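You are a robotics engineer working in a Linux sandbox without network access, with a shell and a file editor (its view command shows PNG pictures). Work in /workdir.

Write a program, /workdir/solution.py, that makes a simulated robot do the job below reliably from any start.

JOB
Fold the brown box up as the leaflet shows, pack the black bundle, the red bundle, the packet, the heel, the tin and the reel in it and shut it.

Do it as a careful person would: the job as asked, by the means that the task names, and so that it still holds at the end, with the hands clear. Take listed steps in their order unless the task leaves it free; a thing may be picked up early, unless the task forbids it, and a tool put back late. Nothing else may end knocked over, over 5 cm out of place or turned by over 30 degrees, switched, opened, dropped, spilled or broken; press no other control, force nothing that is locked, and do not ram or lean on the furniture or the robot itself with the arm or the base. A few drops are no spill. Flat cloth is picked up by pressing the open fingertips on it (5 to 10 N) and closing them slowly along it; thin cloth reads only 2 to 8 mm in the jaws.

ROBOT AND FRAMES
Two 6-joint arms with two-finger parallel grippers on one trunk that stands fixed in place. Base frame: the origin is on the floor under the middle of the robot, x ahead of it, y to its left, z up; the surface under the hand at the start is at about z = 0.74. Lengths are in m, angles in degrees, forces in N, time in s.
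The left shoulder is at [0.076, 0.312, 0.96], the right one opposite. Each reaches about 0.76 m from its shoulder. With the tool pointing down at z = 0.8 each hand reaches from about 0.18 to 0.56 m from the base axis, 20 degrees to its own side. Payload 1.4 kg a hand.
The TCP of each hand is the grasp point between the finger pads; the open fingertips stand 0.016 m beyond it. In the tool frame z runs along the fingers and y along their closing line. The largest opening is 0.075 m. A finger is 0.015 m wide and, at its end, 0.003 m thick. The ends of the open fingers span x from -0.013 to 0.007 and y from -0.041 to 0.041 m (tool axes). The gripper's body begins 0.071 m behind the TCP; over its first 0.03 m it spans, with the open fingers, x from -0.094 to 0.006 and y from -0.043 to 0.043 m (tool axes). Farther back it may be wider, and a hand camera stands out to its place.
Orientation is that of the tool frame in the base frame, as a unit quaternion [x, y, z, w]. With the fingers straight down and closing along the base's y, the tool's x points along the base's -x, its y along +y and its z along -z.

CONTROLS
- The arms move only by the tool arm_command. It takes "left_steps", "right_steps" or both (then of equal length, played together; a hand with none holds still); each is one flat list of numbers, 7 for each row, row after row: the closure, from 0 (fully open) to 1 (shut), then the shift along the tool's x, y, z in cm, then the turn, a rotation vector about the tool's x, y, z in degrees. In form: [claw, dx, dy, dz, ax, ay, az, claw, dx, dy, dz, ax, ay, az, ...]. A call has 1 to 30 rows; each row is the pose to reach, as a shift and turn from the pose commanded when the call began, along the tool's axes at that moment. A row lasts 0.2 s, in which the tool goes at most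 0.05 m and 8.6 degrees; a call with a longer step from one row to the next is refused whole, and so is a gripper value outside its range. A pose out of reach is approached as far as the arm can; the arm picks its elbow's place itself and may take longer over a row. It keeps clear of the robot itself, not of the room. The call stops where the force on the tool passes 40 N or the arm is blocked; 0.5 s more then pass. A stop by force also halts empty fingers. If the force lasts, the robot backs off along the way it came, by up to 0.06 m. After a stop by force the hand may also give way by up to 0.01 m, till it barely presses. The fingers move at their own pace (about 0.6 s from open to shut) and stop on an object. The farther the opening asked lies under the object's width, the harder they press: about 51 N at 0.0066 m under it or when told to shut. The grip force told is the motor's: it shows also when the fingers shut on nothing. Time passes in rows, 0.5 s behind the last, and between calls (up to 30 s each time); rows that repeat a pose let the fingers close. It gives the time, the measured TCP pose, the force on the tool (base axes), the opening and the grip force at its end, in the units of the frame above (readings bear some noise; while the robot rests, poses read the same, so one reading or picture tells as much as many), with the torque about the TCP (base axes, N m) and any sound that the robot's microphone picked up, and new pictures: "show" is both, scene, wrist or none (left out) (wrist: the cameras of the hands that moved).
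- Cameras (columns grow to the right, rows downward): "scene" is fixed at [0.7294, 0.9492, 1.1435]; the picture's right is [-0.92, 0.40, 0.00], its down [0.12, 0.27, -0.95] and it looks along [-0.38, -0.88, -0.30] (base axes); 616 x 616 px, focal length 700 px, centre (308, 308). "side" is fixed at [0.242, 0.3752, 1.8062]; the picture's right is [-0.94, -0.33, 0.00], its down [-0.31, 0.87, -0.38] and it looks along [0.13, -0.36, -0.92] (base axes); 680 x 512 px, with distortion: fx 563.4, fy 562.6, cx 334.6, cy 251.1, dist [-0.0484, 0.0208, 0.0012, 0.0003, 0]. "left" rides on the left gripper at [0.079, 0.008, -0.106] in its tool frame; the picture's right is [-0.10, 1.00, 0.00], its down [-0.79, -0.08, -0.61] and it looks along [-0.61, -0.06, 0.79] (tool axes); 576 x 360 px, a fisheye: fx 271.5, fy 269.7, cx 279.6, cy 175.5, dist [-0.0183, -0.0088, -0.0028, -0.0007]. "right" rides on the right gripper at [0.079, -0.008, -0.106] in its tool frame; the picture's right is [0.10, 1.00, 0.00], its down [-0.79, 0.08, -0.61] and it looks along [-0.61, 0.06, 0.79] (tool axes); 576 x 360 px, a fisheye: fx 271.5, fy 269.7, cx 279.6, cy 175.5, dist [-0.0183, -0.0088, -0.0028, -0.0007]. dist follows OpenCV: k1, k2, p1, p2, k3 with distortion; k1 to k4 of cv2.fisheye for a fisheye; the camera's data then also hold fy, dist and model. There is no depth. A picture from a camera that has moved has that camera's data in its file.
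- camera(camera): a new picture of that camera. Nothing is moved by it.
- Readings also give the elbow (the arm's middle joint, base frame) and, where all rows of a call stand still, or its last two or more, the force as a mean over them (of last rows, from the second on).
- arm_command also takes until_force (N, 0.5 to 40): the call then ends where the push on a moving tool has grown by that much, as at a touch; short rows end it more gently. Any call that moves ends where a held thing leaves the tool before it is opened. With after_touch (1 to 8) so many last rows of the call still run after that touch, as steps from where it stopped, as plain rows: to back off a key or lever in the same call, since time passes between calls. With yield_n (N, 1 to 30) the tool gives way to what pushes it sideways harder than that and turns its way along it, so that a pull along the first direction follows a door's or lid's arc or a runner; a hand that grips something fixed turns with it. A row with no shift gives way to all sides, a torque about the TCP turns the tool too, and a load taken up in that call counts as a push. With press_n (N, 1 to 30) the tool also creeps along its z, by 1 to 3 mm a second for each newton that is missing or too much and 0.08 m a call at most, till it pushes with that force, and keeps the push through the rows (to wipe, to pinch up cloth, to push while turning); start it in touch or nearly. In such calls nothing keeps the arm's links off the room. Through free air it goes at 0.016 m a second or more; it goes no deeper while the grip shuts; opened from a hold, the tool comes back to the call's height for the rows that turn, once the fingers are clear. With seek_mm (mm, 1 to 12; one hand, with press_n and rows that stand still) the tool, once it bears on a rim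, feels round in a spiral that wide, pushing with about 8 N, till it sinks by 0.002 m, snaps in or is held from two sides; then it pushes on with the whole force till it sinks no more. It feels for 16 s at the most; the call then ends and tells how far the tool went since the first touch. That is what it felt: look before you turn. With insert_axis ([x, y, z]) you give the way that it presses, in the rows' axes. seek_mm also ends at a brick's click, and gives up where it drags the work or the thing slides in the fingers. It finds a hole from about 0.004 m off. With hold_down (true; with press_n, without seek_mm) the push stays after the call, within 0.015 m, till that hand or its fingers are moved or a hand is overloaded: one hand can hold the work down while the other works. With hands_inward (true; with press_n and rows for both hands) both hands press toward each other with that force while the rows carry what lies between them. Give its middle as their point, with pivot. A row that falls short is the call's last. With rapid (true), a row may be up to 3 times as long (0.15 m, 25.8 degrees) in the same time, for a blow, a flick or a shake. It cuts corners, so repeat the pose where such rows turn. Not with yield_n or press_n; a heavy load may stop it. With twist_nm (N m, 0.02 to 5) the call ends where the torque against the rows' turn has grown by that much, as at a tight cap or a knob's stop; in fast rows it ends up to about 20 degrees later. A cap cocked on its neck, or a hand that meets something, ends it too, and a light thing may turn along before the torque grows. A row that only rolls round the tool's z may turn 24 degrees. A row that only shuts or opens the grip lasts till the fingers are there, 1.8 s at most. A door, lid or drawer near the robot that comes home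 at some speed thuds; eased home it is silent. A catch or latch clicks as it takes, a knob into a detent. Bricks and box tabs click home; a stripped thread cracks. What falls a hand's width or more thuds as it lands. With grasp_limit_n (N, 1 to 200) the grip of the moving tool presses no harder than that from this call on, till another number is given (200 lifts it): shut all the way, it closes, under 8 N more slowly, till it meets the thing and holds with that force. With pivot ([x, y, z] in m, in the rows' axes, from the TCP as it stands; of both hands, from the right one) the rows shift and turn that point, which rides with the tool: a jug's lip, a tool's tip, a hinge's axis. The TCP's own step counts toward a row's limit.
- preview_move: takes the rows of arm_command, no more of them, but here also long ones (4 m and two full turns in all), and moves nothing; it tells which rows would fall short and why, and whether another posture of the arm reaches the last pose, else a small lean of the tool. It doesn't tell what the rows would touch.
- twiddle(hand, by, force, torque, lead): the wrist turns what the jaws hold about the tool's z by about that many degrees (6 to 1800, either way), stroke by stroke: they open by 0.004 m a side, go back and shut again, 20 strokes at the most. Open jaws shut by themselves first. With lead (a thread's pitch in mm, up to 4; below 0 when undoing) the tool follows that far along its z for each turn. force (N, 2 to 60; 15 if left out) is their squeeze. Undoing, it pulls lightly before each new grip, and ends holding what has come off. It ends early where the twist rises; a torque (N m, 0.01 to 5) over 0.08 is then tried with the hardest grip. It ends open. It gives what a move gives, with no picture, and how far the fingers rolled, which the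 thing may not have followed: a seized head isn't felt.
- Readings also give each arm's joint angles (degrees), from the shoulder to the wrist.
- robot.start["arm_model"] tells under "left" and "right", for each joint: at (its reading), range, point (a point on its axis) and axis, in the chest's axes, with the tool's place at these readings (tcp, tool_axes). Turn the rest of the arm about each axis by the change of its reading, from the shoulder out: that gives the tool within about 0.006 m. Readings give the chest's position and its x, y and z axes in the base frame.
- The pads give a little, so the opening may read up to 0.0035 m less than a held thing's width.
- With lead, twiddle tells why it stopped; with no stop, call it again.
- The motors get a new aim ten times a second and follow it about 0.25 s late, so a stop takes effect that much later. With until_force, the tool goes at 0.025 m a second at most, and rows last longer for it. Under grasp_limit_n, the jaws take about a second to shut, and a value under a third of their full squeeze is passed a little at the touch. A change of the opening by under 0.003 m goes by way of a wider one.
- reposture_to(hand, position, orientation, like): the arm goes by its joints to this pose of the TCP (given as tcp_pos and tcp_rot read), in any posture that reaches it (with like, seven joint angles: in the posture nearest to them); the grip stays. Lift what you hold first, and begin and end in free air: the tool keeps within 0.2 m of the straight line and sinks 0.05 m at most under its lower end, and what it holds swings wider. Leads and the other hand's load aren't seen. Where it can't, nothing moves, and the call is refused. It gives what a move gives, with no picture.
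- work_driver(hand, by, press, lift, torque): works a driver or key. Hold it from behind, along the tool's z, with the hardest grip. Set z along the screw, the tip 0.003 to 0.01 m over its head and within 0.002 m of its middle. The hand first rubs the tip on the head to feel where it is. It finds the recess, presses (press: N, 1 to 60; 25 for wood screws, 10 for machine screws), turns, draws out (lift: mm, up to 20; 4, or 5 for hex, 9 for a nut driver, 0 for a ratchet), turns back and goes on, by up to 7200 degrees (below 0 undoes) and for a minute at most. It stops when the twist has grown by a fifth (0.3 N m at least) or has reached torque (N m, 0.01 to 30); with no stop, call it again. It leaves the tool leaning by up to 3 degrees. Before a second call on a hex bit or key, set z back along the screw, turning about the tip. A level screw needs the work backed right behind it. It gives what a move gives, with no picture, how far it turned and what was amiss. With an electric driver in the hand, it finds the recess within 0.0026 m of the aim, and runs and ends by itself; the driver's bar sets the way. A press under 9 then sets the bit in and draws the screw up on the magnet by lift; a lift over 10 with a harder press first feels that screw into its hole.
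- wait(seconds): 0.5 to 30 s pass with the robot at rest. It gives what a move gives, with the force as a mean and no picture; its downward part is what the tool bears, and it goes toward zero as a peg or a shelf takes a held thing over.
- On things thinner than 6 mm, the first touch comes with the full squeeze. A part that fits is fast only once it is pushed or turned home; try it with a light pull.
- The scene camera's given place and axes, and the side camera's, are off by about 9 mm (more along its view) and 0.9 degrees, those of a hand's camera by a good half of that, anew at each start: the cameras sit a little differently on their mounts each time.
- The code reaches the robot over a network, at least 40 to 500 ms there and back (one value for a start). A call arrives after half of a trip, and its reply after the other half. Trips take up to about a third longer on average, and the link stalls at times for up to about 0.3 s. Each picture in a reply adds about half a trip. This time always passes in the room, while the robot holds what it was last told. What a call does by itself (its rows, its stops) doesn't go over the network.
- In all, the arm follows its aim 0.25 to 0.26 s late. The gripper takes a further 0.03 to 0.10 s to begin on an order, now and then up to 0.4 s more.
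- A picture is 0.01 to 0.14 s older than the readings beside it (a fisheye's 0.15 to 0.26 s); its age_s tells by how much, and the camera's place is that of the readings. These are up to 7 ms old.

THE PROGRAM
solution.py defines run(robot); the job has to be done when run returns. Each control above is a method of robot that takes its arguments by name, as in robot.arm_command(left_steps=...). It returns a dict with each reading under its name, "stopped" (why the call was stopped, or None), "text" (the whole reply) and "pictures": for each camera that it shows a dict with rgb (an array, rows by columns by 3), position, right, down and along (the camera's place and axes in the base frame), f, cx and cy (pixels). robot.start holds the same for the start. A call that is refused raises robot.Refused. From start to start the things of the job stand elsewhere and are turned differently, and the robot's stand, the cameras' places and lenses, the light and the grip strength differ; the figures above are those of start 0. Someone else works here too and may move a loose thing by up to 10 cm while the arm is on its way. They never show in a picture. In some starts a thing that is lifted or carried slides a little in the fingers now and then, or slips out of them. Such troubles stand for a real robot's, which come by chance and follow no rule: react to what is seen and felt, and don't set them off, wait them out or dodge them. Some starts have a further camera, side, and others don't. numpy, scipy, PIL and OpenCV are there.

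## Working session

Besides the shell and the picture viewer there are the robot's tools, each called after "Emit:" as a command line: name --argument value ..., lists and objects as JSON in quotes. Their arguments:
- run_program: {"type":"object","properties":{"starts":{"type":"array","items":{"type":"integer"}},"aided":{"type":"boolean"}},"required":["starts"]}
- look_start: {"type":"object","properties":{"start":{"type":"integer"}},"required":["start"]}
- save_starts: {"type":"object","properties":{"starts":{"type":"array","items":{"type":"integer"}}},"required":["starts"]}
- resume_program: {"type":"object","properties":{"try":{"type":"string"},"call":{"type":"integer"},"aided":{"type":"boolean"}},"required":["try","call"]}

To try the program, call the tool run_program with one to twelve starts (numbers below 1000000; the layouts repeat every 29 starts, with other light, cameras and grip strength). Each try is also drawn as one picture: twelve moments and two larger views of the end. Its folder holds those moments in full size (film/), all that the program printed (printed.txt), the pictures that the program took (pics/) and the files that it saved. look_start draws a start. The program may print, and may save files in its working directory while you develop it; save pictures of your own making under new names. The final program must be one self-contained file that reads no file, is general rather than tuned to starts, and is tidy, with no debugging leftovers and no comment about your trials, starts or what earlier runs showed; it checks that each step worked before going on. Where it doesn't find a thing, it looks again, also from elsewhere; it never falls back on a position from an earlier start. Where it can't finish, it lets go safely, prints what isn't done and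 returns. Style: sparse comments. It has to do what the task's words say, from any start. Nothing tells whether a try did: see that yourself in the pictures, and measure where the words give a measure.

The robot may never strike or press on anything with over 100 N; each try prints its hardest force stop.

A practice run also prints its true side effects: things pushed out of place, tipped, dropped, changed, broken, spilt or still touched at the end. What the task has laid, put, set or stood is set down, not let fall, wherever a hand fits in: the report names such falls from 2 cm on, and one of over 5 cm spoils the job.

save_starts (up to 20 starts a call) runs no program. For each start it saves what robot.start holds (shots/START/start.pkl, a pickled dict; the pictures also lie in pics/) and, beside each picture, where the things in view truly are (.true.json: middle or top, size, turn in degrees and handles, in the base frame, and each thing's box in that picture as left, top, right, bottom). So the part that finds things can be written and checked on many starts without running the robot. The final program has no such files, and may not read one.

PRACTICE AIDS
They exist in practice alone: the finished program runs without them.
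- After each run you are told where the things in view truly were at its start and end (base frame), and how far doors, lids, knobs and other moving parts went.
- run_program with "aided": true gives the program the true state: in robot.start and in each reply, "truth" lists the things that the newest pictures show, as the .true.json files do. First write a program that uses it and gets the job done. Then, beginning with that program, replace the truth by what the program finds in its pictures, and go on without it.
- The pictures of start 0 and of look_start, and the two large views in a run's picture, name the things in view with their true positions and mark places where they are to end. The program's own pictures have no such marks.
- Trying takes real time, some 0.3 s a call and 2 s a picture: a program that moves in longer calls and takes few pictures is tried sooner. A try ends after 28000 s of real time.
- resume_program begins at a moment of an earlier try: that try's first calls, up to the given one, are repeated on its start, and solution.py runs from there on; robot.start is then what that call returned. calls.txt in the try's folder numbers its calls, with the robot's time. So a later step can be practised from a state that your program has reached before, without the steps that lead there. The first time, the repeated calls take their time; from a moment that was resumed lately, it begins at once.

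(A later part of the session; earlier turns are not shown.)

```bash
cd /workdir && wc -l src/*.py t/*.py
```

```text
  125 src/a_geometry.py
  119 src/b_camera.py
  243 src/c_arms.py
   58 src/d_box.py
  225 src/e_track.py
  137 src/f_things.py
  187 src/g_moves.py
  308 src/h_fold.py
  228 src/i_pack.py
   29 t/d1.py
   31 t/d2.py
   75 t/dbg.py
   35 t/dry.py
   97 t/off.py
   14 t/x1.py
   15 t/x2.py
 1926 total
```

```bash
cd /workdir && cat src/a_geometry.py src/c_arms.py
```

```text
"""Folds the flat card blank into a box, packs six things in it and shuts it.

Lengths are in mm, angles in degrees, forces in N. The box frame has its origin under the middle of the bottom,
x toward the lid and y to the left. Moves are written for the left hand and mirrored for the right one.
"""
import time

import cv2
import numpy as np
from scipy.spatial.transform import Rotation

X, Y, Z = np.eye(3)
HANDS = ("left", "right")
OTHER = {"left": "right", "right": "left"}
SIDE = {"left": 1, "right": -1}
MIRROR = {"left": np.array([1, 1, 1]), "right": np.array([1, -1, 1])}
TABLE = 740.0
TIP = np.array([3.0, 0.0, 14.5])                        # shut fingertips in the tool frame


class Failed(Exception):
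    pass


class Stopped(Failed):
    pass


# ---- geometry

def unit(v):
    v = np.asarray(v, float)
    return v / (np.linalg.norm(v, axis=-1, keepdims=True) + 1e-12)


def turned(vector):
    return cv2.Rodrigues(np.radians(np.asarray(vector, float)))[0]


def rot(axis, deg):
    return turned(unit(axis) * deg)


def rotvec(R):
    return np.degrees(Rotation.from_matrix(R[:3, :3]).as_rotvec())


def pose(p=(0, 0, 0), R=np.eye(3)):
    T = np.eye(4)
    T[:3, :3], T[:3, 3] = R, p
    return T


def nudge(x):
    return pose(x[:3], turned(x[3:6]))


def about(point, axis, deg):
    R = rot(axis, deg)
    return pose(point - R @ point, R)


def on_table(x, y, yaw=0.0):
    return pose([x, y, TABLE], rot(Z, yaw))


def heading(v):
    return np.degrees(np.arctan2(v[1], v[0]))


def flat(T):
    return on_table(T[0, 3], T[1, 3], heading(T[:3, 0]))


def inv(T):
    return pose(-T[:3, :3].T @ T[:3, 3], T[:3, :3].T)


def apply(T, P):
    return np.asarray(P, float) @ T[:3, :3].T + T[:3, 3]


def blend(A, B, t):
    return pose(A[:3, 3] * (1 - t) + B[:3, 3] * t, A[:3, :3] @ turned(rotvec(inv(A) @ B) * t))


def apart(A, B):
    return np.linalg.norm(A[:3, 3] - B[:3, 3]), np.linalg.norm(rotvec(inv(A) @ B))


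def wrap(a, period=360):
    return (a + period / 2) % period - period / 2


def between(keys, count):
    """The rows after the first of a table, with `count` even steps from each row to the next."""
    keys = np.array(keys, float)
    return np.concatenate([np.linspace(a, b, count + 1)[1:] for a, b in zip(keys[:-1], keys[1:])])


def robust_step(residual, x, sigma, scale):
    """One Gauss-Newton step on Cauchy-weighted residuals with a zero-mean prior on x."""
    r = residual(x)
    J = np.array([(residual(x + e * 1e-3) - r) / 1e-3 for e in np.eye(len(x))]).T
    w = 1 / (scale ** 2 + r ** 2)
    return x - np.linalg.solve(J.T @ (J * w[:, None]) + np.diag(1 / sigma ** 2), J.T @ (w * r) + x / sigma ** 2)


def tool(tip, z, x, at=TIP):
    """The tool pose that has its point `at` on `tip`, its fingers along z and its flat side toward x."""
    z = unit(z)
    y = unit(np.cross(z, x))
    R = np.array([np.cross(y, z), y, z]).T
    return pose(np.asarray(tip, float) - R @ at, R)


def lean(forward=0.0, inward=0.0, toward=180.0):
    """Directions of the fingers, tipped away from the robot and toward the middle, and of their flat side."""
    return rot(X, -inward) @ rot(Y, -forward) @ -Z, rot(Z, toward) @ X


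def leans(*keys):
    """A lean for each fold angle, from rows of: angle, forward, inward, toward."""
    K = np.array(keys, float)
    return lambda a: lean(*(np.interp(a, K[:, 0], K[:, i]) for i in (1, 2, 3)))


# ---- arms

JOINTS = [0, 1, 3, 4, 5, 6]
STICK = np.array([0.15, 1.2, 0.8, 0.82, 0.85, 0.9])     # joint friction as an angle
SAG = np.array([0.0, 0.3, 0.2, 0.0, 0.0, 0.0])
GAIN = np.radians([80, 80, 80, 10, 10, 10])             # joint stiffness, N m per degree
PLAY = np.array([-0.15, 0.0, 0.1, -0.4, -0.55, -0.85])  # backlash


class Arm:
    """Kinematics of one arm, and a fitted model of how the real tool differs from its readings."""
    SIGMA = np.r_[[2.5] * 6, [3.0] * 3, [0.7] * 3, [2.0] * 3, [0.6] * 6, [0.25] * 6]

    def __init__(self, model, chest):
        self.at = np.array(model["at"])[JOINTS]
        self.low, self.high = np.array(model["range"])[JOINTS].T
        self.low[2] = 18
        self.points = (np.array(model["point"])[JOINTS] + chest) * 1000
        self.axes = unit(np.array(model["axis"])[JOINTS])
        self.home = pose((np.array(model["tcp"]) + chest) * 1000,
                         Rotation.from_matrix(np.array(model["tool_axes"]).T).as_matrix())
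        self.K = np.array([np.cross(np.eye(3), a) for a in self.axes])
        self.set_error(np.zeros(len(self.SIGMA)))

    def set_error(self, e):
        self.error = e
        self.foot = pose(self.points[0]) @ nudge(e[6:12]) @ pose(-self.points[0])
        self.end = pose(e[12:15])

    def chain(self, q):
        a = np.radians(q - self.at)[:, None, None]
        turns = np.eye(3) + np.sin(a) * self.K + (1 - np.cos(a)) * (self.K @ self.K)
        R, p, points, axes = np.eye(3), np.zeros(3), np.empty((6, 3)), np.empty((6, 3))
        for i in range(6):
            points[i], axes[i] = R @ self.points[i] + p, R @ self.axes[i]
            R = R @ turns[i]
            p = points[i] - R @ self.points[i]
        return pose(p, R) @ self.home, points, axes

    def fk(self, q):
        return self.chain(q)[0]

    def jacobian(self, q):
        T, points, axes = self.chain(q)
        return T, np.vstack([np.cross(axes, T[:3, 3] - points).T, axes.T])

    def ik(self, T, q=None):
        if q is None:
            q = np.array([heading(T[:3, 3] - self.points[0]) * self.axes[0][2], 40, 80, 40, 90, 0])
        for _ in range(25):
            M, J = self.jacobian(q)
            miss = np.r_[T[:3, 3] - M[:3, 3], cv2.Rodrigues(T[:3, :3] @ M[:3, :3].T)[0].ravel() * 200]
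            if np.abs(miss).max() < 0.02:
                return np.r_[q[:5], wrap(q[5])], True
            J[3:] *= 200
            step = np.degrees(np.linalg.solve(J.T @ J + 10 * np.eye(6), J.T @ miss))
            q = q + step * min(1, 25 / np.abs(step).max())
            q[2] = max(q[2], 2)
        return q, False

    def slip(self, q, way):
        e = self.error
        return e[:6] + e[15:21] * (q - [40, 40, 80, 50, 90, 0]) / 50 + (PLAY + e[21:27]) * way

    def real(self, q, way):
        return self.foot @ self.fk(q + self.slip(q, way)) @ self.end

    def solve(self, T, q=None, way=0.0):
        """Motor angles that bring the real tool to T, and how many degrees they keep from the joints' ends."""
        joints, found = self.ik(inv(self.foot) @ T @ inv(self.end), q)
        q = joints - self.slip(joints - self.slip(joints, way), way)
        return q, min((q - self.low).min(), (self.high - q).min()) if found else -np.inf


class Step:
    """A waypoint: real tool pose, opening, force to lean with, and the most mm per row on the way there."""

    def __init__(self, T=None, gap=None, push=(0, 0, 0), pace=30.0, rows=1, swing=False):
        self.T, self.gap, self.push = T, gap, np.asarray(push, float)
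        self.pace, self.rows, self.swing = pace, rows, swing


class Hand:
    def __init__(self, name, start):
        self.name = name
        self.arm = Arm(start["arm_model"][name], np.array(start["chest position"]))
        self.read(start)
        self.settle()
        self.way = np.zeros(6)
        self.claw = float(np.clip(1 - self.gap / 75, 0, 1))
        self.mount = inv(self.told) @ Picture(start["pictures"][name]).T

    def read(self, reply):
        n = self.name
        self.told = pose(np.array(reply[n + "_tcp_pos"]) * 1000, Rotation.from_quat(reply[n + "_tcp_rot"]).as_matrix())
        self.q = np.array(reply[n + "_joint angles"])[JOINTS]
        self.force = np.array(reply[n + "_force"])
        self.gap = reply[n + "_finger_gap"] * 1000

    def settle(self):
        """Takes the measured pose as the commanded one, as the robot does after a stop."""
        self.sent, self.aim, self.at = self.told, self.q, self.q
        self.lead, self.push, self.moved = np.zeros(6), np.zeros(3), False

    @property
    def T(self):
        return self.arm.real(self.q, self.way)

    @property
    def goal(self):
        return self.arm.real(self.aim, self.way)

    @property
    def tip(self):
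        return apply(self.T, TIP)

    def give(self, direction):
        """How many mm the tip yields for each newton along this direction."""
        lever = self.arm.jacobian(self.q)[1][:3].T @ direction
        return lever @ np.radians(lever / 1000 / GAIN)

    def flex(self, q):
        return self.arm.jacobian(q)[1][:3].T @ self.push / 1000 / GAIN

    def rows(self, step):
        """Commands for one waypoint, led by the joints' friction and by the force asked."""
        arm = self.arm
        if step.T is None and step.push.any() and not self.moved:
            self.aim = self.q
        self.moved = True
        A, push, first, out = self.goal, self.push, self.aim, []
        B = A if step.T is None else step.T
        self.claw = self.claw if step.gap is None else 1 - step.gap / 75
        far, turn = apart(A, B)
        count = max(step.rows, int(np.ceil(max(far / step.pace, turn / min(7.0, step.pace)))))
        if step.swing:
            last, room = arm.solve(B, None, self.way)
            count = max(count, int(np.abs(last - first).max() / 8) + 1)
        for t in np.arange(1, count + 1) / count:
            q, room = (first + t * (last - first), room) if step.swing else arm.solve(blend(A, B, t), self.aim, self.way)
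            if room < -6:
                raise Failed(f"the {self.name} arm cannot reach {B[:3, 3].round()}")
            way = np.clip(self.way + (q - self.aim) / 0.7, -1, 1)
            q = np.clip(q - arm.slip(q, way) + arm.slip(q, self.way), arm.low, arm.high)
            self.aim, self.way, self.push = q, way, push + t * (step.push - push)
            q = q + self.flex(q)
            moving = np.abs(q - self.at) > 0.15
            self.lead, self.at = np.where(moving, np.sign(q - self.at), self.lead), np.where(moving, q, self.at)
            command = np.clip(q + STICK * self.lead - SAG, arm.low + [0.5, 0.5, -3.5, 0.5, 0.5, 0.5], arm.high - 0.5)
            out.append((arm.fk(command), self.claw))
        return out


class Rig:
    def __init__(self, robot):
        self.robot = robot
        self.hands = {n: Hand(n, robot.start) for n in HANDS}
        self.clicks, self.still = 0, True

    def call(self, control, **args):
        self.still = control == "camera"
        reply = getattr(self.robot, control)(**args)
        self.clicks += sum(line.count("click") for line in reply.get("text", "").split("\n") if "heard" in line)
        if "left_tcp_pos" in reply:
            for hand in self.hands.values():
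                hand.read(reply)
        return reply

    def picture(self, name):
        if not self.still:
            time.sleep(0.25)
        hand = self.hands[name]
        picture = Picture(self.call("camera", camera=name)["pictures"][name])
        picture.hand, picture.q, picture.way, picture.gap = name, hand.q, hand.way, hand.gap
        return self.locate(picture)

    def locate(self, picture):
        """Places the camera of a picture by the arm's model."""
        hand = self.hands[picture.hand]
        T = hand.arm.real(picture.q, picture.way)
        picture.T, picture.tip = T @ hand.mount, apply(T, TIP)
        return picture

    def plan(self, plans):
        """Rows for lists of Steps, one list for each hand named, in step with each other."""
        tracks = {n: [] for n in plans}
        for hand in map(self.hands.get, plans):
            hand.at, hand.moved = hand.q + hand.flex(hand.q), False
        for i in range(max(map(len, plans.values()))):
            for n, plan in plans.items():
                if i < len(plan):
                    tracks[n] += self.hands[n].rows(plan[i])
            longest = max(map(len, tracks.values()))
            for track in tracks.values():
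                track += track[-1:] * (longest - len(track))
        last, rows = {n: self.hands[n].sent for n in plans}, []
        for i in range(longest):
            gaps = [apart(last[n], tracks[n][i][0]) for n in plans]
            parts = max(1, int(np.ceil(max(max(far / 48, turn / 8.3) for far, turn in gaps))))
            rows += [{n: (blend(last[n], tracks[n][i][0], (k + 1) / parts), tracks[n][i][1]) for n in plans}
                     for k in range(parts)]
            last = {n: tracks[n][i][0] for n in plans}
        return rows

    def move(self, squeeze=None, **plans):
        hands = [self.hands[n] for n in plans]
        before = [dict(vars(hand)) for hand in hands]
        try:
            rows = self.plan(plans)
        except Failed:
            for hand, state in zip(hands, before):
                vars(hand).update(state)
            raise
        for i in range(0, len(rows), 30):
            self.send(rows[i:i + 30], squeeze)
        for _ in range(3):
            before = [hand.q for hand in hands]
            if not any(np.abs(hand.q - hand.aim).max() > 4 and not hand.push.any() for hand in hands):
                break
            self.send(rows[-1:] * 2)
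            if max(np.abs(hand.q - q).max() for hand, q in zip(hands, before)) < 1:
                break

    def send(self, rows, squeeze=None):
        args = {} if squeeze is None else {"grasp_limit_n": squeeze}
        for n in rows[0]:
            back = inv(self.hands[n].sent)
            args[n + "_steps"] = [float(v) for row in rows for D in [back @ row[n][0]]
                                  for v in (row[n][1], *D[:3, 3] / 10, *rotvec(D))]
        reply = self.call("arm_command", **args)
        for n in rows[0]:
            self.hands[n].sent = rows[-1][n][0]
        short = [line for line in reply["text"].split("\n") if "out of reach" in line]
        if reply["stopped"] or short:
            idle = {n: [Step(push=hand.push, rows=2)] for n, hand in self.hands.items()
                    if n not in rows[0] and hand.push.any()}
            for n in HANDS if reply["stopped"] else rows[0]:
                self.hands[n].settle()
            if idle and reply["stopped"]:
                self.move(**idle)
            raise Stopped(str(reply["stopped"] or short[0]))
```

```bash
cd /workdir && cat src/g_moves.py src/i_pack.py
```

```text
# ---- looking and moving

# Fingertip places over the table with their leans, for the survey and for measuring the arms' errors.
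WATCH = (335, 240, 250, 6, 24, 110)
SURVEY = [(300, 230, 255, 8, 0, 180), (470, 290, 225, 10, 0, 90), (310, 270, 250, 8, 0, 90), WATCH]
TOUR = [(300, 200, 100, 0, 0, 150), (330, 80, 85, 0, 0, 180), (350, 25, 85, 15, 25, 180), (460, 40, 90, 15, 22, 180),
        (360, 130, 95, 10, 45, 180), (430, 130, 90, 22, 0, 180), (455, 110, 90, -4, 5, 160), (490, 220, 90, 0, 0, 110),
        (450, 50, 150, -8, 32, 110), (400, -30, 100, 28, 15, 90), (390, 75, 85, 0, 0, 90), (290, 10, 100, 0, 25, 90),
        (290, 70, 90, 8, -12, 80), (270, 140, 110, 0, 40, 95), WATCH]
CAMERA_SIGMA = np.repeat([2.5, 0.6], 3)


class Worker:
    def __init__(self, robot):
        self.rig = Rig(robot)
        self.hands = self.rig.hands
        self.box, self.white = None, {}
        self.angles, self.doubt = dict.fromkeys(HINGES, 0.0), dict.fromkeys(HINGES, 0.4)
        self.offset = dict.fromkeys(HANDS, np.eye(4))

    def picture(self, hand):
        picture = self.rig.picture(hand)
        if self.white:
            picture.develop(self.white[hand], self.hands[hand].mount)
        return picture

    def survey(self, poses=SURVEY, hands=HANDS):
        pictures = []
        for place in poses:
            self.rig.move(**{h: [Step(self.over_table(h, *place), 75, pace=40, swing=True), Step()] for h in hands})
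            pictures += map(self.picture, hands)
        return pictures

    def calibrate(self):
        """Measures the cameras' mounts and colours and the arms' errors, with the flat blank as the gauge."""
        def sight(pictures, box):
            return Sighting(pictures, box, self.angles, [0.01] * 6, self.doubt, np.repeat([15, 3], 3)).refine()

        pictures = self.survey()
        for name, hand in self.hands.items():
            own = [p for p in pictures if p.hand == name]
            self.white[name], hand.mount = find_white(own), fit_mount(own, hand.mount)
            for picture in own:
                self.rig.locate(picture).develop(self.white[name], hand.mount)
        for _ in range(3):
            box = search_box(pictures, on_table(400, 0), self.angles, 200, 60)
            tours = [self.survey(TOUR, [hand]) for hand in HANDS]
            sightings = [sight([p], box) for p in pictures + tours[0] + tours[1]]
            good = [s for s in sightings if s.matched > 20 and s.share > 0.85]
            if min(sum(s.pictures[0].hand == hand for s in good) for hand in HANDS) >= 8:
                self.box, misses = calibrate(self.hands, good, box)
                if np.mean(misses > 4) < 0.08:
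                    pictures = [self.rig.locate(p) for p in pictures]
                    self.look()
                    if apart(self.box, flat(box))[0] < 40:
                        return pictures
            for hand in self.hands.values():
                hand.arm.set_error(0 * hand.arm.error)
            pictures = self.survey()
        raise Failed("the flat blank was not found")

    def expect(self, doubt, angles):
        self.angles.update(angles)
        self.doubt.update(dict.fromkeys(angles, doubt))

    def look(self, *hands, near=False, tipped=False, scan=()):
        """Updates the box's pose and folds; `near` also keeps what the pictures show of each arm's error."""
        pictures = [self.picture(hand) for hand in hands or HANDS]

        def sight(box, sigma):
            seen = Sighting(pictures, box, self.angles, sigma, self.doubt, CAMERA_SIGMA).refine()
            for hinge in scan:
                seen.scan(hinge, np.arange(-4, 126, 3.0))
            return seen

        seen = sight(self.box, [8, 8, 5, 3, 3, 4]) if tipped else sight(flat(self.box), [6, 6, 0.3, 0.2, 0.2, 2])
        if seen.share < 0.7 and not tipped:
            wide = sight(search_box(pictures, flat(self.box), self.angles, 120, 30), [10, 10, 0.3, 0.2, 0.2, 4])
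            if wide.share > seen.share + 0.15 and wide.matched > seen.matched:
                seen = wide
        self.box, self.angles = seen.box, seen.angles
        self.doubt = {n: min(self.doubt[n], 2 + 1.5 * seen.doubt[n]) for n in HINGES}
        self.offset = dict.fromkeys(HANDS, np.eye(4))
        if near:
            self.offset.update({p.hand: p.T @ inv(camera) for p, camera in zip(pictures, seen.cameras)})
        return seen

    def frame(self, hand):
        return self.offset[hand] @ self.box

    def at(self, hand, tip, z=-Z, x=-X, point=TIP, frame=None):
        m = MIRROR[hand]
        return (self.frame(hand) if frame is None else frame) @ tool(m * tip, m * z, m * x, m * point)

    def over_table(self, hand, x, y, z, *angles):
        return self.at(hand, [x, y, z], *lean(*angles), frame=on_table(0, 0))

    def way(self, hand, v):
        return self.frame(hand)[:3, :3] @ (MIRROR[hand] * v)

    def where(self, hand, point=TIP):
        return MIRROR[hand] * apply(inv(self.frame(hand)) @ self.hands[hand].T, MIRROR[hand] * point)

    def go(self, hand, *steps, squeeze=None):
        self.rig.move(squeeze, **{hand: steps})

    def attempt(self, hand, *steps, squeeze=None):
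        try:
            self.go(hand, *steps, squeeze=squeeze)
        except Stopped:
            return False
        return True

    def eased(self, hand, T):
        """T with the fingers tipped away from the arm's foot as far as its reach demands."""
        arm, tip = self.hands[hand].arm, apply(T, TIP)
        for deg in range(0, 61, 4):
            M = about(tip, np.cross(tip - arm.points[0], Z), deg) @ T
            q, room = arm.solve(M)
            if room > -np.inf and q[2] > 32 and q[3] < arm.high[3] - 4:
                return M
        return T

    def travel(self, hand, T, gap=None, height=110.0, pace=15.0):
        """Up, across and down to T."""
        A = self.hands[hand].goal
        top = max(TABLE + height, min(A[2, 3], T[2, 3]))
        up, over = (self.eased(hand, pose(Z * max(0, top - M[2, 3])) @ M) for M in (A, T))
        self.go(hand, Step(up, pace=20), Step(over, gap, pace=40, swing=True), Step(T, pace=pace))

    def park(self, *hands):
        for hand in hands or HANDS:
            H, T = self.hands[hand], self.over_table(hand, *WATCH)
            if apart(H.goal, T)[0] > 15:
                up = self.eased(hand, pose(Z * max(0, TABLE + 170 - H.goal[2, 3])) @ H.goal)
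                self.go(hand, Step(up, pace=20), Step(T, pace=40, swing=True), Step(gap=75, rows=2))

    def hold(self, hand, x, y, force, inward):
        """Pins the bottom to the table."""
        self.travel(hand, self.at(hand, [x, y, 25], *lean(15, inward)), 0)
        self.go(hand, Step(self.at(hand, [x, y, -3], *lean(15, inward)), pace=6))
        self.go(hand, Step(pose(-2 * Z) @ self.hands[hand].T, push=-force * Z, rows=3))

    def let_up(self, hand, by=25):
        self.go(hand, Step(rows=2), Step(self.eased(hand, pose(by * Z) @ self.hands[hand].goal), pace=10))

    def let_go(self, hand, gap=30, by=55):
        H = self.hands[hand]
        if H.push.any():
            self.attempt(hand, Step(H.T, rows=3))
        self.attempt(hand, Step(None, gap, rows=3))
        self.go(hand, Step(H.goal @ pose(-by * Z), pace=14))

    def against(self, hand, panel, angles, spot, z, x, away=0.0):
        """The pose in which the shut fingers touch a panel's outer face, their tip over this spot of the blank."""
        F, m = frames({**self.angles, **angles})[panel], MIRROR[hand]
        T = tool(apply(F, m * [*spot, 0]), m * z, m * x)
        P = apply(inv(F) @ T, FINGERS)
        depth = P[depth_in(PANELS[panel][3], P) > 0, 2].max()
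        return self.frame(hand) @ pose(-(depth + away) * F[:3, 2]) @ T, self.frame(hand)[:3, :3] @ F[:3, 2]

    def grip_on(self, hand, panel, angles, spot, into, flat_side):
        """The pose for gripping a panel at a spot of the blank, the fingers pointing along `into` on it."""
        F, m = frames({**self.angles, **angles})[panel], MIRROR[hand]
        return self.frame(hand) @ F @ tool(m * [*spot, MID], m * [*into, 0], m * [*flat_side, 0])

    def push_over(self, hand, panel, spot, leaning, end, force, back, also=lambda a: {}):
        """Pushes a panel round its crease, leaning on it as hard as it takes, and follows it as it springs back."""
        H, first, steps = self.hands[hand], self.angles[panel], []

        def at(a, away=0.0):
            return self.against(hand, panel, {panel: a, **also(a)}, spot, *leaning(a), away)

        for a in np.linspace(first, end, int((end - first) / 8) + 2):
            T, normal = at(a)
            steps.append(Step(T, push=normal * force * min(1, (a - first) / 20), pace=6))
        self.go(hand, *steps)
        most = 2.5 * force
        for _ in range(6):
            self.go(hand, Step(T, push=normal * force, pace=5, rows=2))
            short = (apply(T, TIP) - H.tip) @ normal
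            if short < 1.5 or force >= most:
                break
            force = min(most, force + 0.8 * short / H.give(normal))
        self.go(hand, *[Step(at(a, 3)[0], pace=6) for a in np.linspace(end, end - back, 7)[1:]])


# ---- moving the things and the blank

GRASP = np.array([-1.0, 0.0, 14.5])
SLOTS = {"packet": (-25, 76, 180), "black bundle": (0, 32, 180), "reel": (40, 77, 90),
         "red bundle": (0, -22, 180), "tin": (34, -78, -90), "heel": (-28, -78, -90)}
# Rectangles of the box frame that the blank and the low grippers need: x from and to, half width.
BLANK = [(-183, 320, 108), (-136, 272, 157)]
NEEDED = [(-140, 150, 160), (-140, -100, 180), (-15, 55, 242), (70, 150, 180)]
NEEDED_BY_TALL = [(-165, -105, 318), (-165, -25, 250), (-15, 105, 275)]


def beyond(rectangles, P):
    """How far points lie outside all of these rectangles; below zero inside."""
    x0, x1, half = np.array(rectangles, float).T
    d = np.stack([np.maximum(x0 - P[..., :1], P[..., :1] - x1), np.abs(P[..., 1:2]) - half])
    return (np.linalg.norm(np.maximum(d, 0), axis=0) + np.minimum(d.max(0), 0)).min(-1)


class Packer(Folder):
    def __init__(self, robot):
        super().__init__(robot)
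        self.places, self.packed = {}, set()
        self.middle = self.edge = None

    def on_the_table(self, p):
        return self.edge - 40 < p[0] < self.edge + 620 and abs(p[1] - self.middle) < TABLE_HALF + 5

    def locate(self, names, pictures):
        for name in names:
            self.places[name] = find_thing(THINGS[name], pictures, self.on_the_table)

    def find(self, names, pictures=()):
        """Finds things, looking from more and more places."""
        self.locate(names, pictures)
        for poses in (SURVEY[1:], [(*place[:2], 240, *place[3:]) for place in TOUR[:1] + TOUR[5:8]] + SURVEY):
            lost = [name for name in names if self.places[name] is None]
            if lost:
                self.park()
                self.locate(lost, self.survey(poses))

    def glance(self, hand, name):
        """Looks for a thing near its last place; whether it was seen."""
        last = self.places[name][:3, 3]
        T = find_thing(THINGS[name], [self.picture(hand)], lambda p: np.linalg.norm(p - last) < 130 and self.on_the_table(p))
        self.places[name] = T
        return T is not None

    def hand_for(self, name):
        return "left" if self.places[name][1, 3] > self.box[1, 3] else "right"

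    def drag_nearer(self, hand, name):
        """Draws a thing toward the arm's foot with the shut fingers on its top."""
        H, thing = self.hands[hand], THINGS[name]

        def at(lift, back=0.0):
            out = (self.places[name][:3, 3] - H.arm.points[0]) * [1, 1, 0]
            far, out = np.linalg.norm(out), unit(out)
            z = rot(np.cross(out, Z), np.interp(far, [470, 550, 610, 670, 700], [5, 22, 36, 50, 56])) @ -Z
            tip = self.places[name][:3, 3] + Z * (thing.height + lift) + out * (3 - back * (far - 440))
            return tool(tip, z, np.cross(out, Z) * SIDE[hand])

        self.travel(hand, at(35), 0, height=130)
        for _ in range(2):
            before = self.places[name]
            if not self.glance(hand, name):
                return
            self.go(hand, Step(at(20), pace=12))
            if apart(before, self.places[name])[0] < 15:
                break
        self.go(hand, Step(at(0), pace=5), Step(at(-1), push=-4 * Z, rows=2))
        if H.tip[2] > TABLE + thing.height - 9:
            self.go(hand, Step(at(-1, 1), push=-4 * Z, pace=12))
            self.places[name] = pose(at(0, 1)[:3, 3] - at(0)[:3, 3]) @ self.places[name]
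        self.let_up(hand, 40)

    def pick(self, hand, name):
        """Grips a thing from above and lifts it. Gives how high the fingertips are when the thing stands, or None."""
        H, thing = self.hands[hand], THINGS[name]

        def at(z):
            T = self.places[name]
            toward = heading(H.arm.points[0] - T[:3, 3])
            toward += wrap(heading(T[:3, 0]) - toward, 180) if thing.period else 0
            return tool(T[:3, 3] + z * Z, -Z, rot(Z, toward) @ X, GRASP)

        opening = min(75, thing.width + 28)
        self.travel(hand, at(55), opening, height=130)
        for _ in range(4):
            before = at(55)
            if not self.glance(hand, name) or self.far(hand, name):
                return None
            self.go(hand, Step(at(55), pace=20))
            shift, turn = apart(before, at(55))
            if shift < 8 and turn < 12:
                break
        self.go(hand, Step(at(2), pace=10), Step(at(0), push=-2 * Z, rows=2))
        felt = H.tip[2] - TABLE
        if felt < 12:
            self.go(hand, Step(at(felt + 4), rows=2), Step(None, 0, rows=6), squeeze=35)
            height = H.tip[2] - TABLE - felt
            if H.gap > 18 and self.attempt(hand, Step(at(30), pace=8)) and H.gap > 18:
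                return height
            self.attempt(hand, Step(None, opening, rows=3), squeeze=200)
        self.let_up(hand, 50)
        return None

    def far(self, hand, name):
        return np.linalg.norm((self.places[name][:3, 3] - self.hands[hand].arm.points[0])[:2]) > 478

    def bring(self, name, target, over):
        """Sets a thing down at target(hand), a pose of the tool's x and of the thing's foot, passing this high."""
        for _ in range(7):
            if self.places[name] is None:
                self.find([name])
            if self.places[name] is None:
                break
            hand = self.hand_for(name)
            H = self.hands[hand]
            self.park(OTHER[hand])
            try:
                if self.far(hand, name):
                    self.drag_nearer(hand, name)
                    continue
                height = self.pick(hand, name)
                if height is None:
                    continue
                goal = target(hand)

                def at(z):
                    return tool(goal[:3, 3] + (height + z) * Z, -Z, goal[:3, 0], GRASP)

                self.travel(hand, at(20), height=over + height, pace=10)
                self.check_grip(hand, 18, 65)
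                self.go(hand, Step(at(1), pace=4), Step(at(0), push=-1.5 * Z, rows=2))
                self.attempt(hand, Step(H.T), Step(None, H.gap + 10, rows=3), squeeze=200)
                self.let_up(hand, over)
                self.places[name] = goal
                return
            except Failed:
                self.recover()
                self.places[name] = None
        raise Failed(f"the {name} could not be moved")

    def recover(self):
        """Takes the load off both hands, opens them and draws them back."""
        for hand, H in self.hands.items():
            self.attempt(hand, Step(H.T, rows=2))
        for hand, H in self.hands.items():
            if H.tip[2] < TABLE + 200:
                self.attempt(hand, Step(None, min(75, H.gap + 16) * (H.gap > 1), rows=3), squeeze=200)
                self.attempt(hand, Step(self.eased(hand, H.goal @ pose(-50 * Z)), pace=12))
        self.park()

    def at_home(self):
        far, turn = apart(self.box, self.home)
        return far < 9 and turn < 3.5

    def spot_for(self, hand, name):
        """A place for a thing that is in the way, or None if none is better than its own."""
        thing, foot = THINGS[name], self.hands[hand].arm.points[0]
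        rim = thing.body * [1, 1, 0]
        others = [apply(T, THINGS[n].body) for n, T in self.places.items() if n != name and T is not None]

        def cost(P):
            needed = beyond(NEEDED + NEEDED_BY_TALL * (thing.height > 25), apply(inv(self.home), P)).min(-1)
            swept = np.min([beyond(BLANK, apply(inv(blend(self.box, self.home, t)), P)).min(-1)
                            for t in np.linspace(0, 1, 6)], 0)
            near_edge = np.interp(P[..., 0].mean(-1) - self.edge, [100, 200], [1, 1 if self.at_home() else 0.08])
            return np.maximum(-needed, 0) + near_edge * np.maximum(-swept, 0)

        now = cost(apply(self.places[name], rim))
        if now < 4:
            return None
        spots = np.array([on_table(x, y, yaw) for x in np.arange(max(self.edge + 25, 235), 560, 10)
                          for y in self.middle + SIDE[hand] * np.arange(90, TABLE_HALF - 17, 7)
                          for yaw in (180, 180 - 70 * SIDE[hand])[:1 + bool(thing.period)]])
        P = np.array([apply(T, rim) for T in spots])
        jaws = np.array([apply(T, np.c_[oblong(20, thing.width + 40), np.zeros(4)]) for T in spots])
        room = np.min([np.linalg.norm(np.concatenate([P, jaws, spots[:, None, :3, 3]], 1)[:, :, None, :2] - O[:, :2], axis=-1)
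                       .min((1, 2)) for O in others] + [np.full(len(spots), 60)], 0)
        reach = np.linalg.norm(spots[:, :2, 3] - foot[:2], axis=1)
        free = (beyond(BLANK, apply(inv(self.box), P)).min(-1) > 6) & (room > 22) & (reach > 205) & (reach < 470)
        total = cost(P) + 0.1 * np.maximum(45 - room, 0) + 0.005 * np.abs(spots[:, :2, 3] - self.places[name][:2, 3]).sum(1)
        total += 0.1 * np.maximum(np.abs(spots[:, 1, 3] - self.middle) - TABLE_HALF + 50, 0) + 1e3 * ~free
        return spots[total.argmin()] if total.min() < now - 2 else None

    def slide_blank(self):
        """Slides the flat blank home under the fingertips of both hands."""
        def at(hand, box, z):
            tip = apply(box, MIRROR[hand] * [0, 85, z])
            return self.at(hand, MIRROR[hand] * tip, *lean(14, 24), frame=np.eye(4))

        for hand in HANDS:
            self.travel(hand, at(hand, self.box, 40), 0)
        self.look()
        self.rig.move(**{h: [Step(at(h, self.box, 25), pace=12), Step(at(h, self.box, 1), pace=6),
                             Step(at(h, self.box, 0), push=-6 * Z, rows=2)] for h in HANDS})
        far, turn = apart(self.box, self.home)
        path = [blend(flat(self.box), self.home, t) for t in np.linspace(0, 1, int(far / 8 + turn / 4) + 2)[1:]]
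        self.rig.move(**{h: [Step(at(h, B, 0), push=-6 * Z) for B in path] for h in HANDS})
        self.box = self.home
        self.rig.move(**{h: [Step(rows=2), Step(at(h, self.box, 30), pace=10)] for h in HANDS})

    def prepare(self):
        """Brings the blank square in front of the robot and the things out of the way."""
        pictures = self.calibrate()
        self.edge = apply(self.box, [(-181, 100, 0), (-181, -100, 0), (-135, 145, 0), (-135, -145, 0)])[:, 0].min()
        self.middle = table_middle(pictures, apply(self.box, 70 * X)[1])
        self.home = on_table(np.clip(self.edge + 95, 355, 365), np.clip(self.middle, -30, 30))
        for _ in range(4):
            self.find(THINGS, pictures)
            moved = False
            for name in reversed(THINGS):
                spot = None if self.places[name] is None else self.spot_for(self.hand_for(name), name)
                if spot is not None:
                    self.bring(name, lambda hand: spot, 45)
                    moved = True
            if moved:
                self.park()
                self.look()
            if self.at_home():
                return
            self.slide_blank()
            pictures = self.survey(SURVEY[1:])
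            self.look()
        raise Failed("the blank could not be put in place")
```

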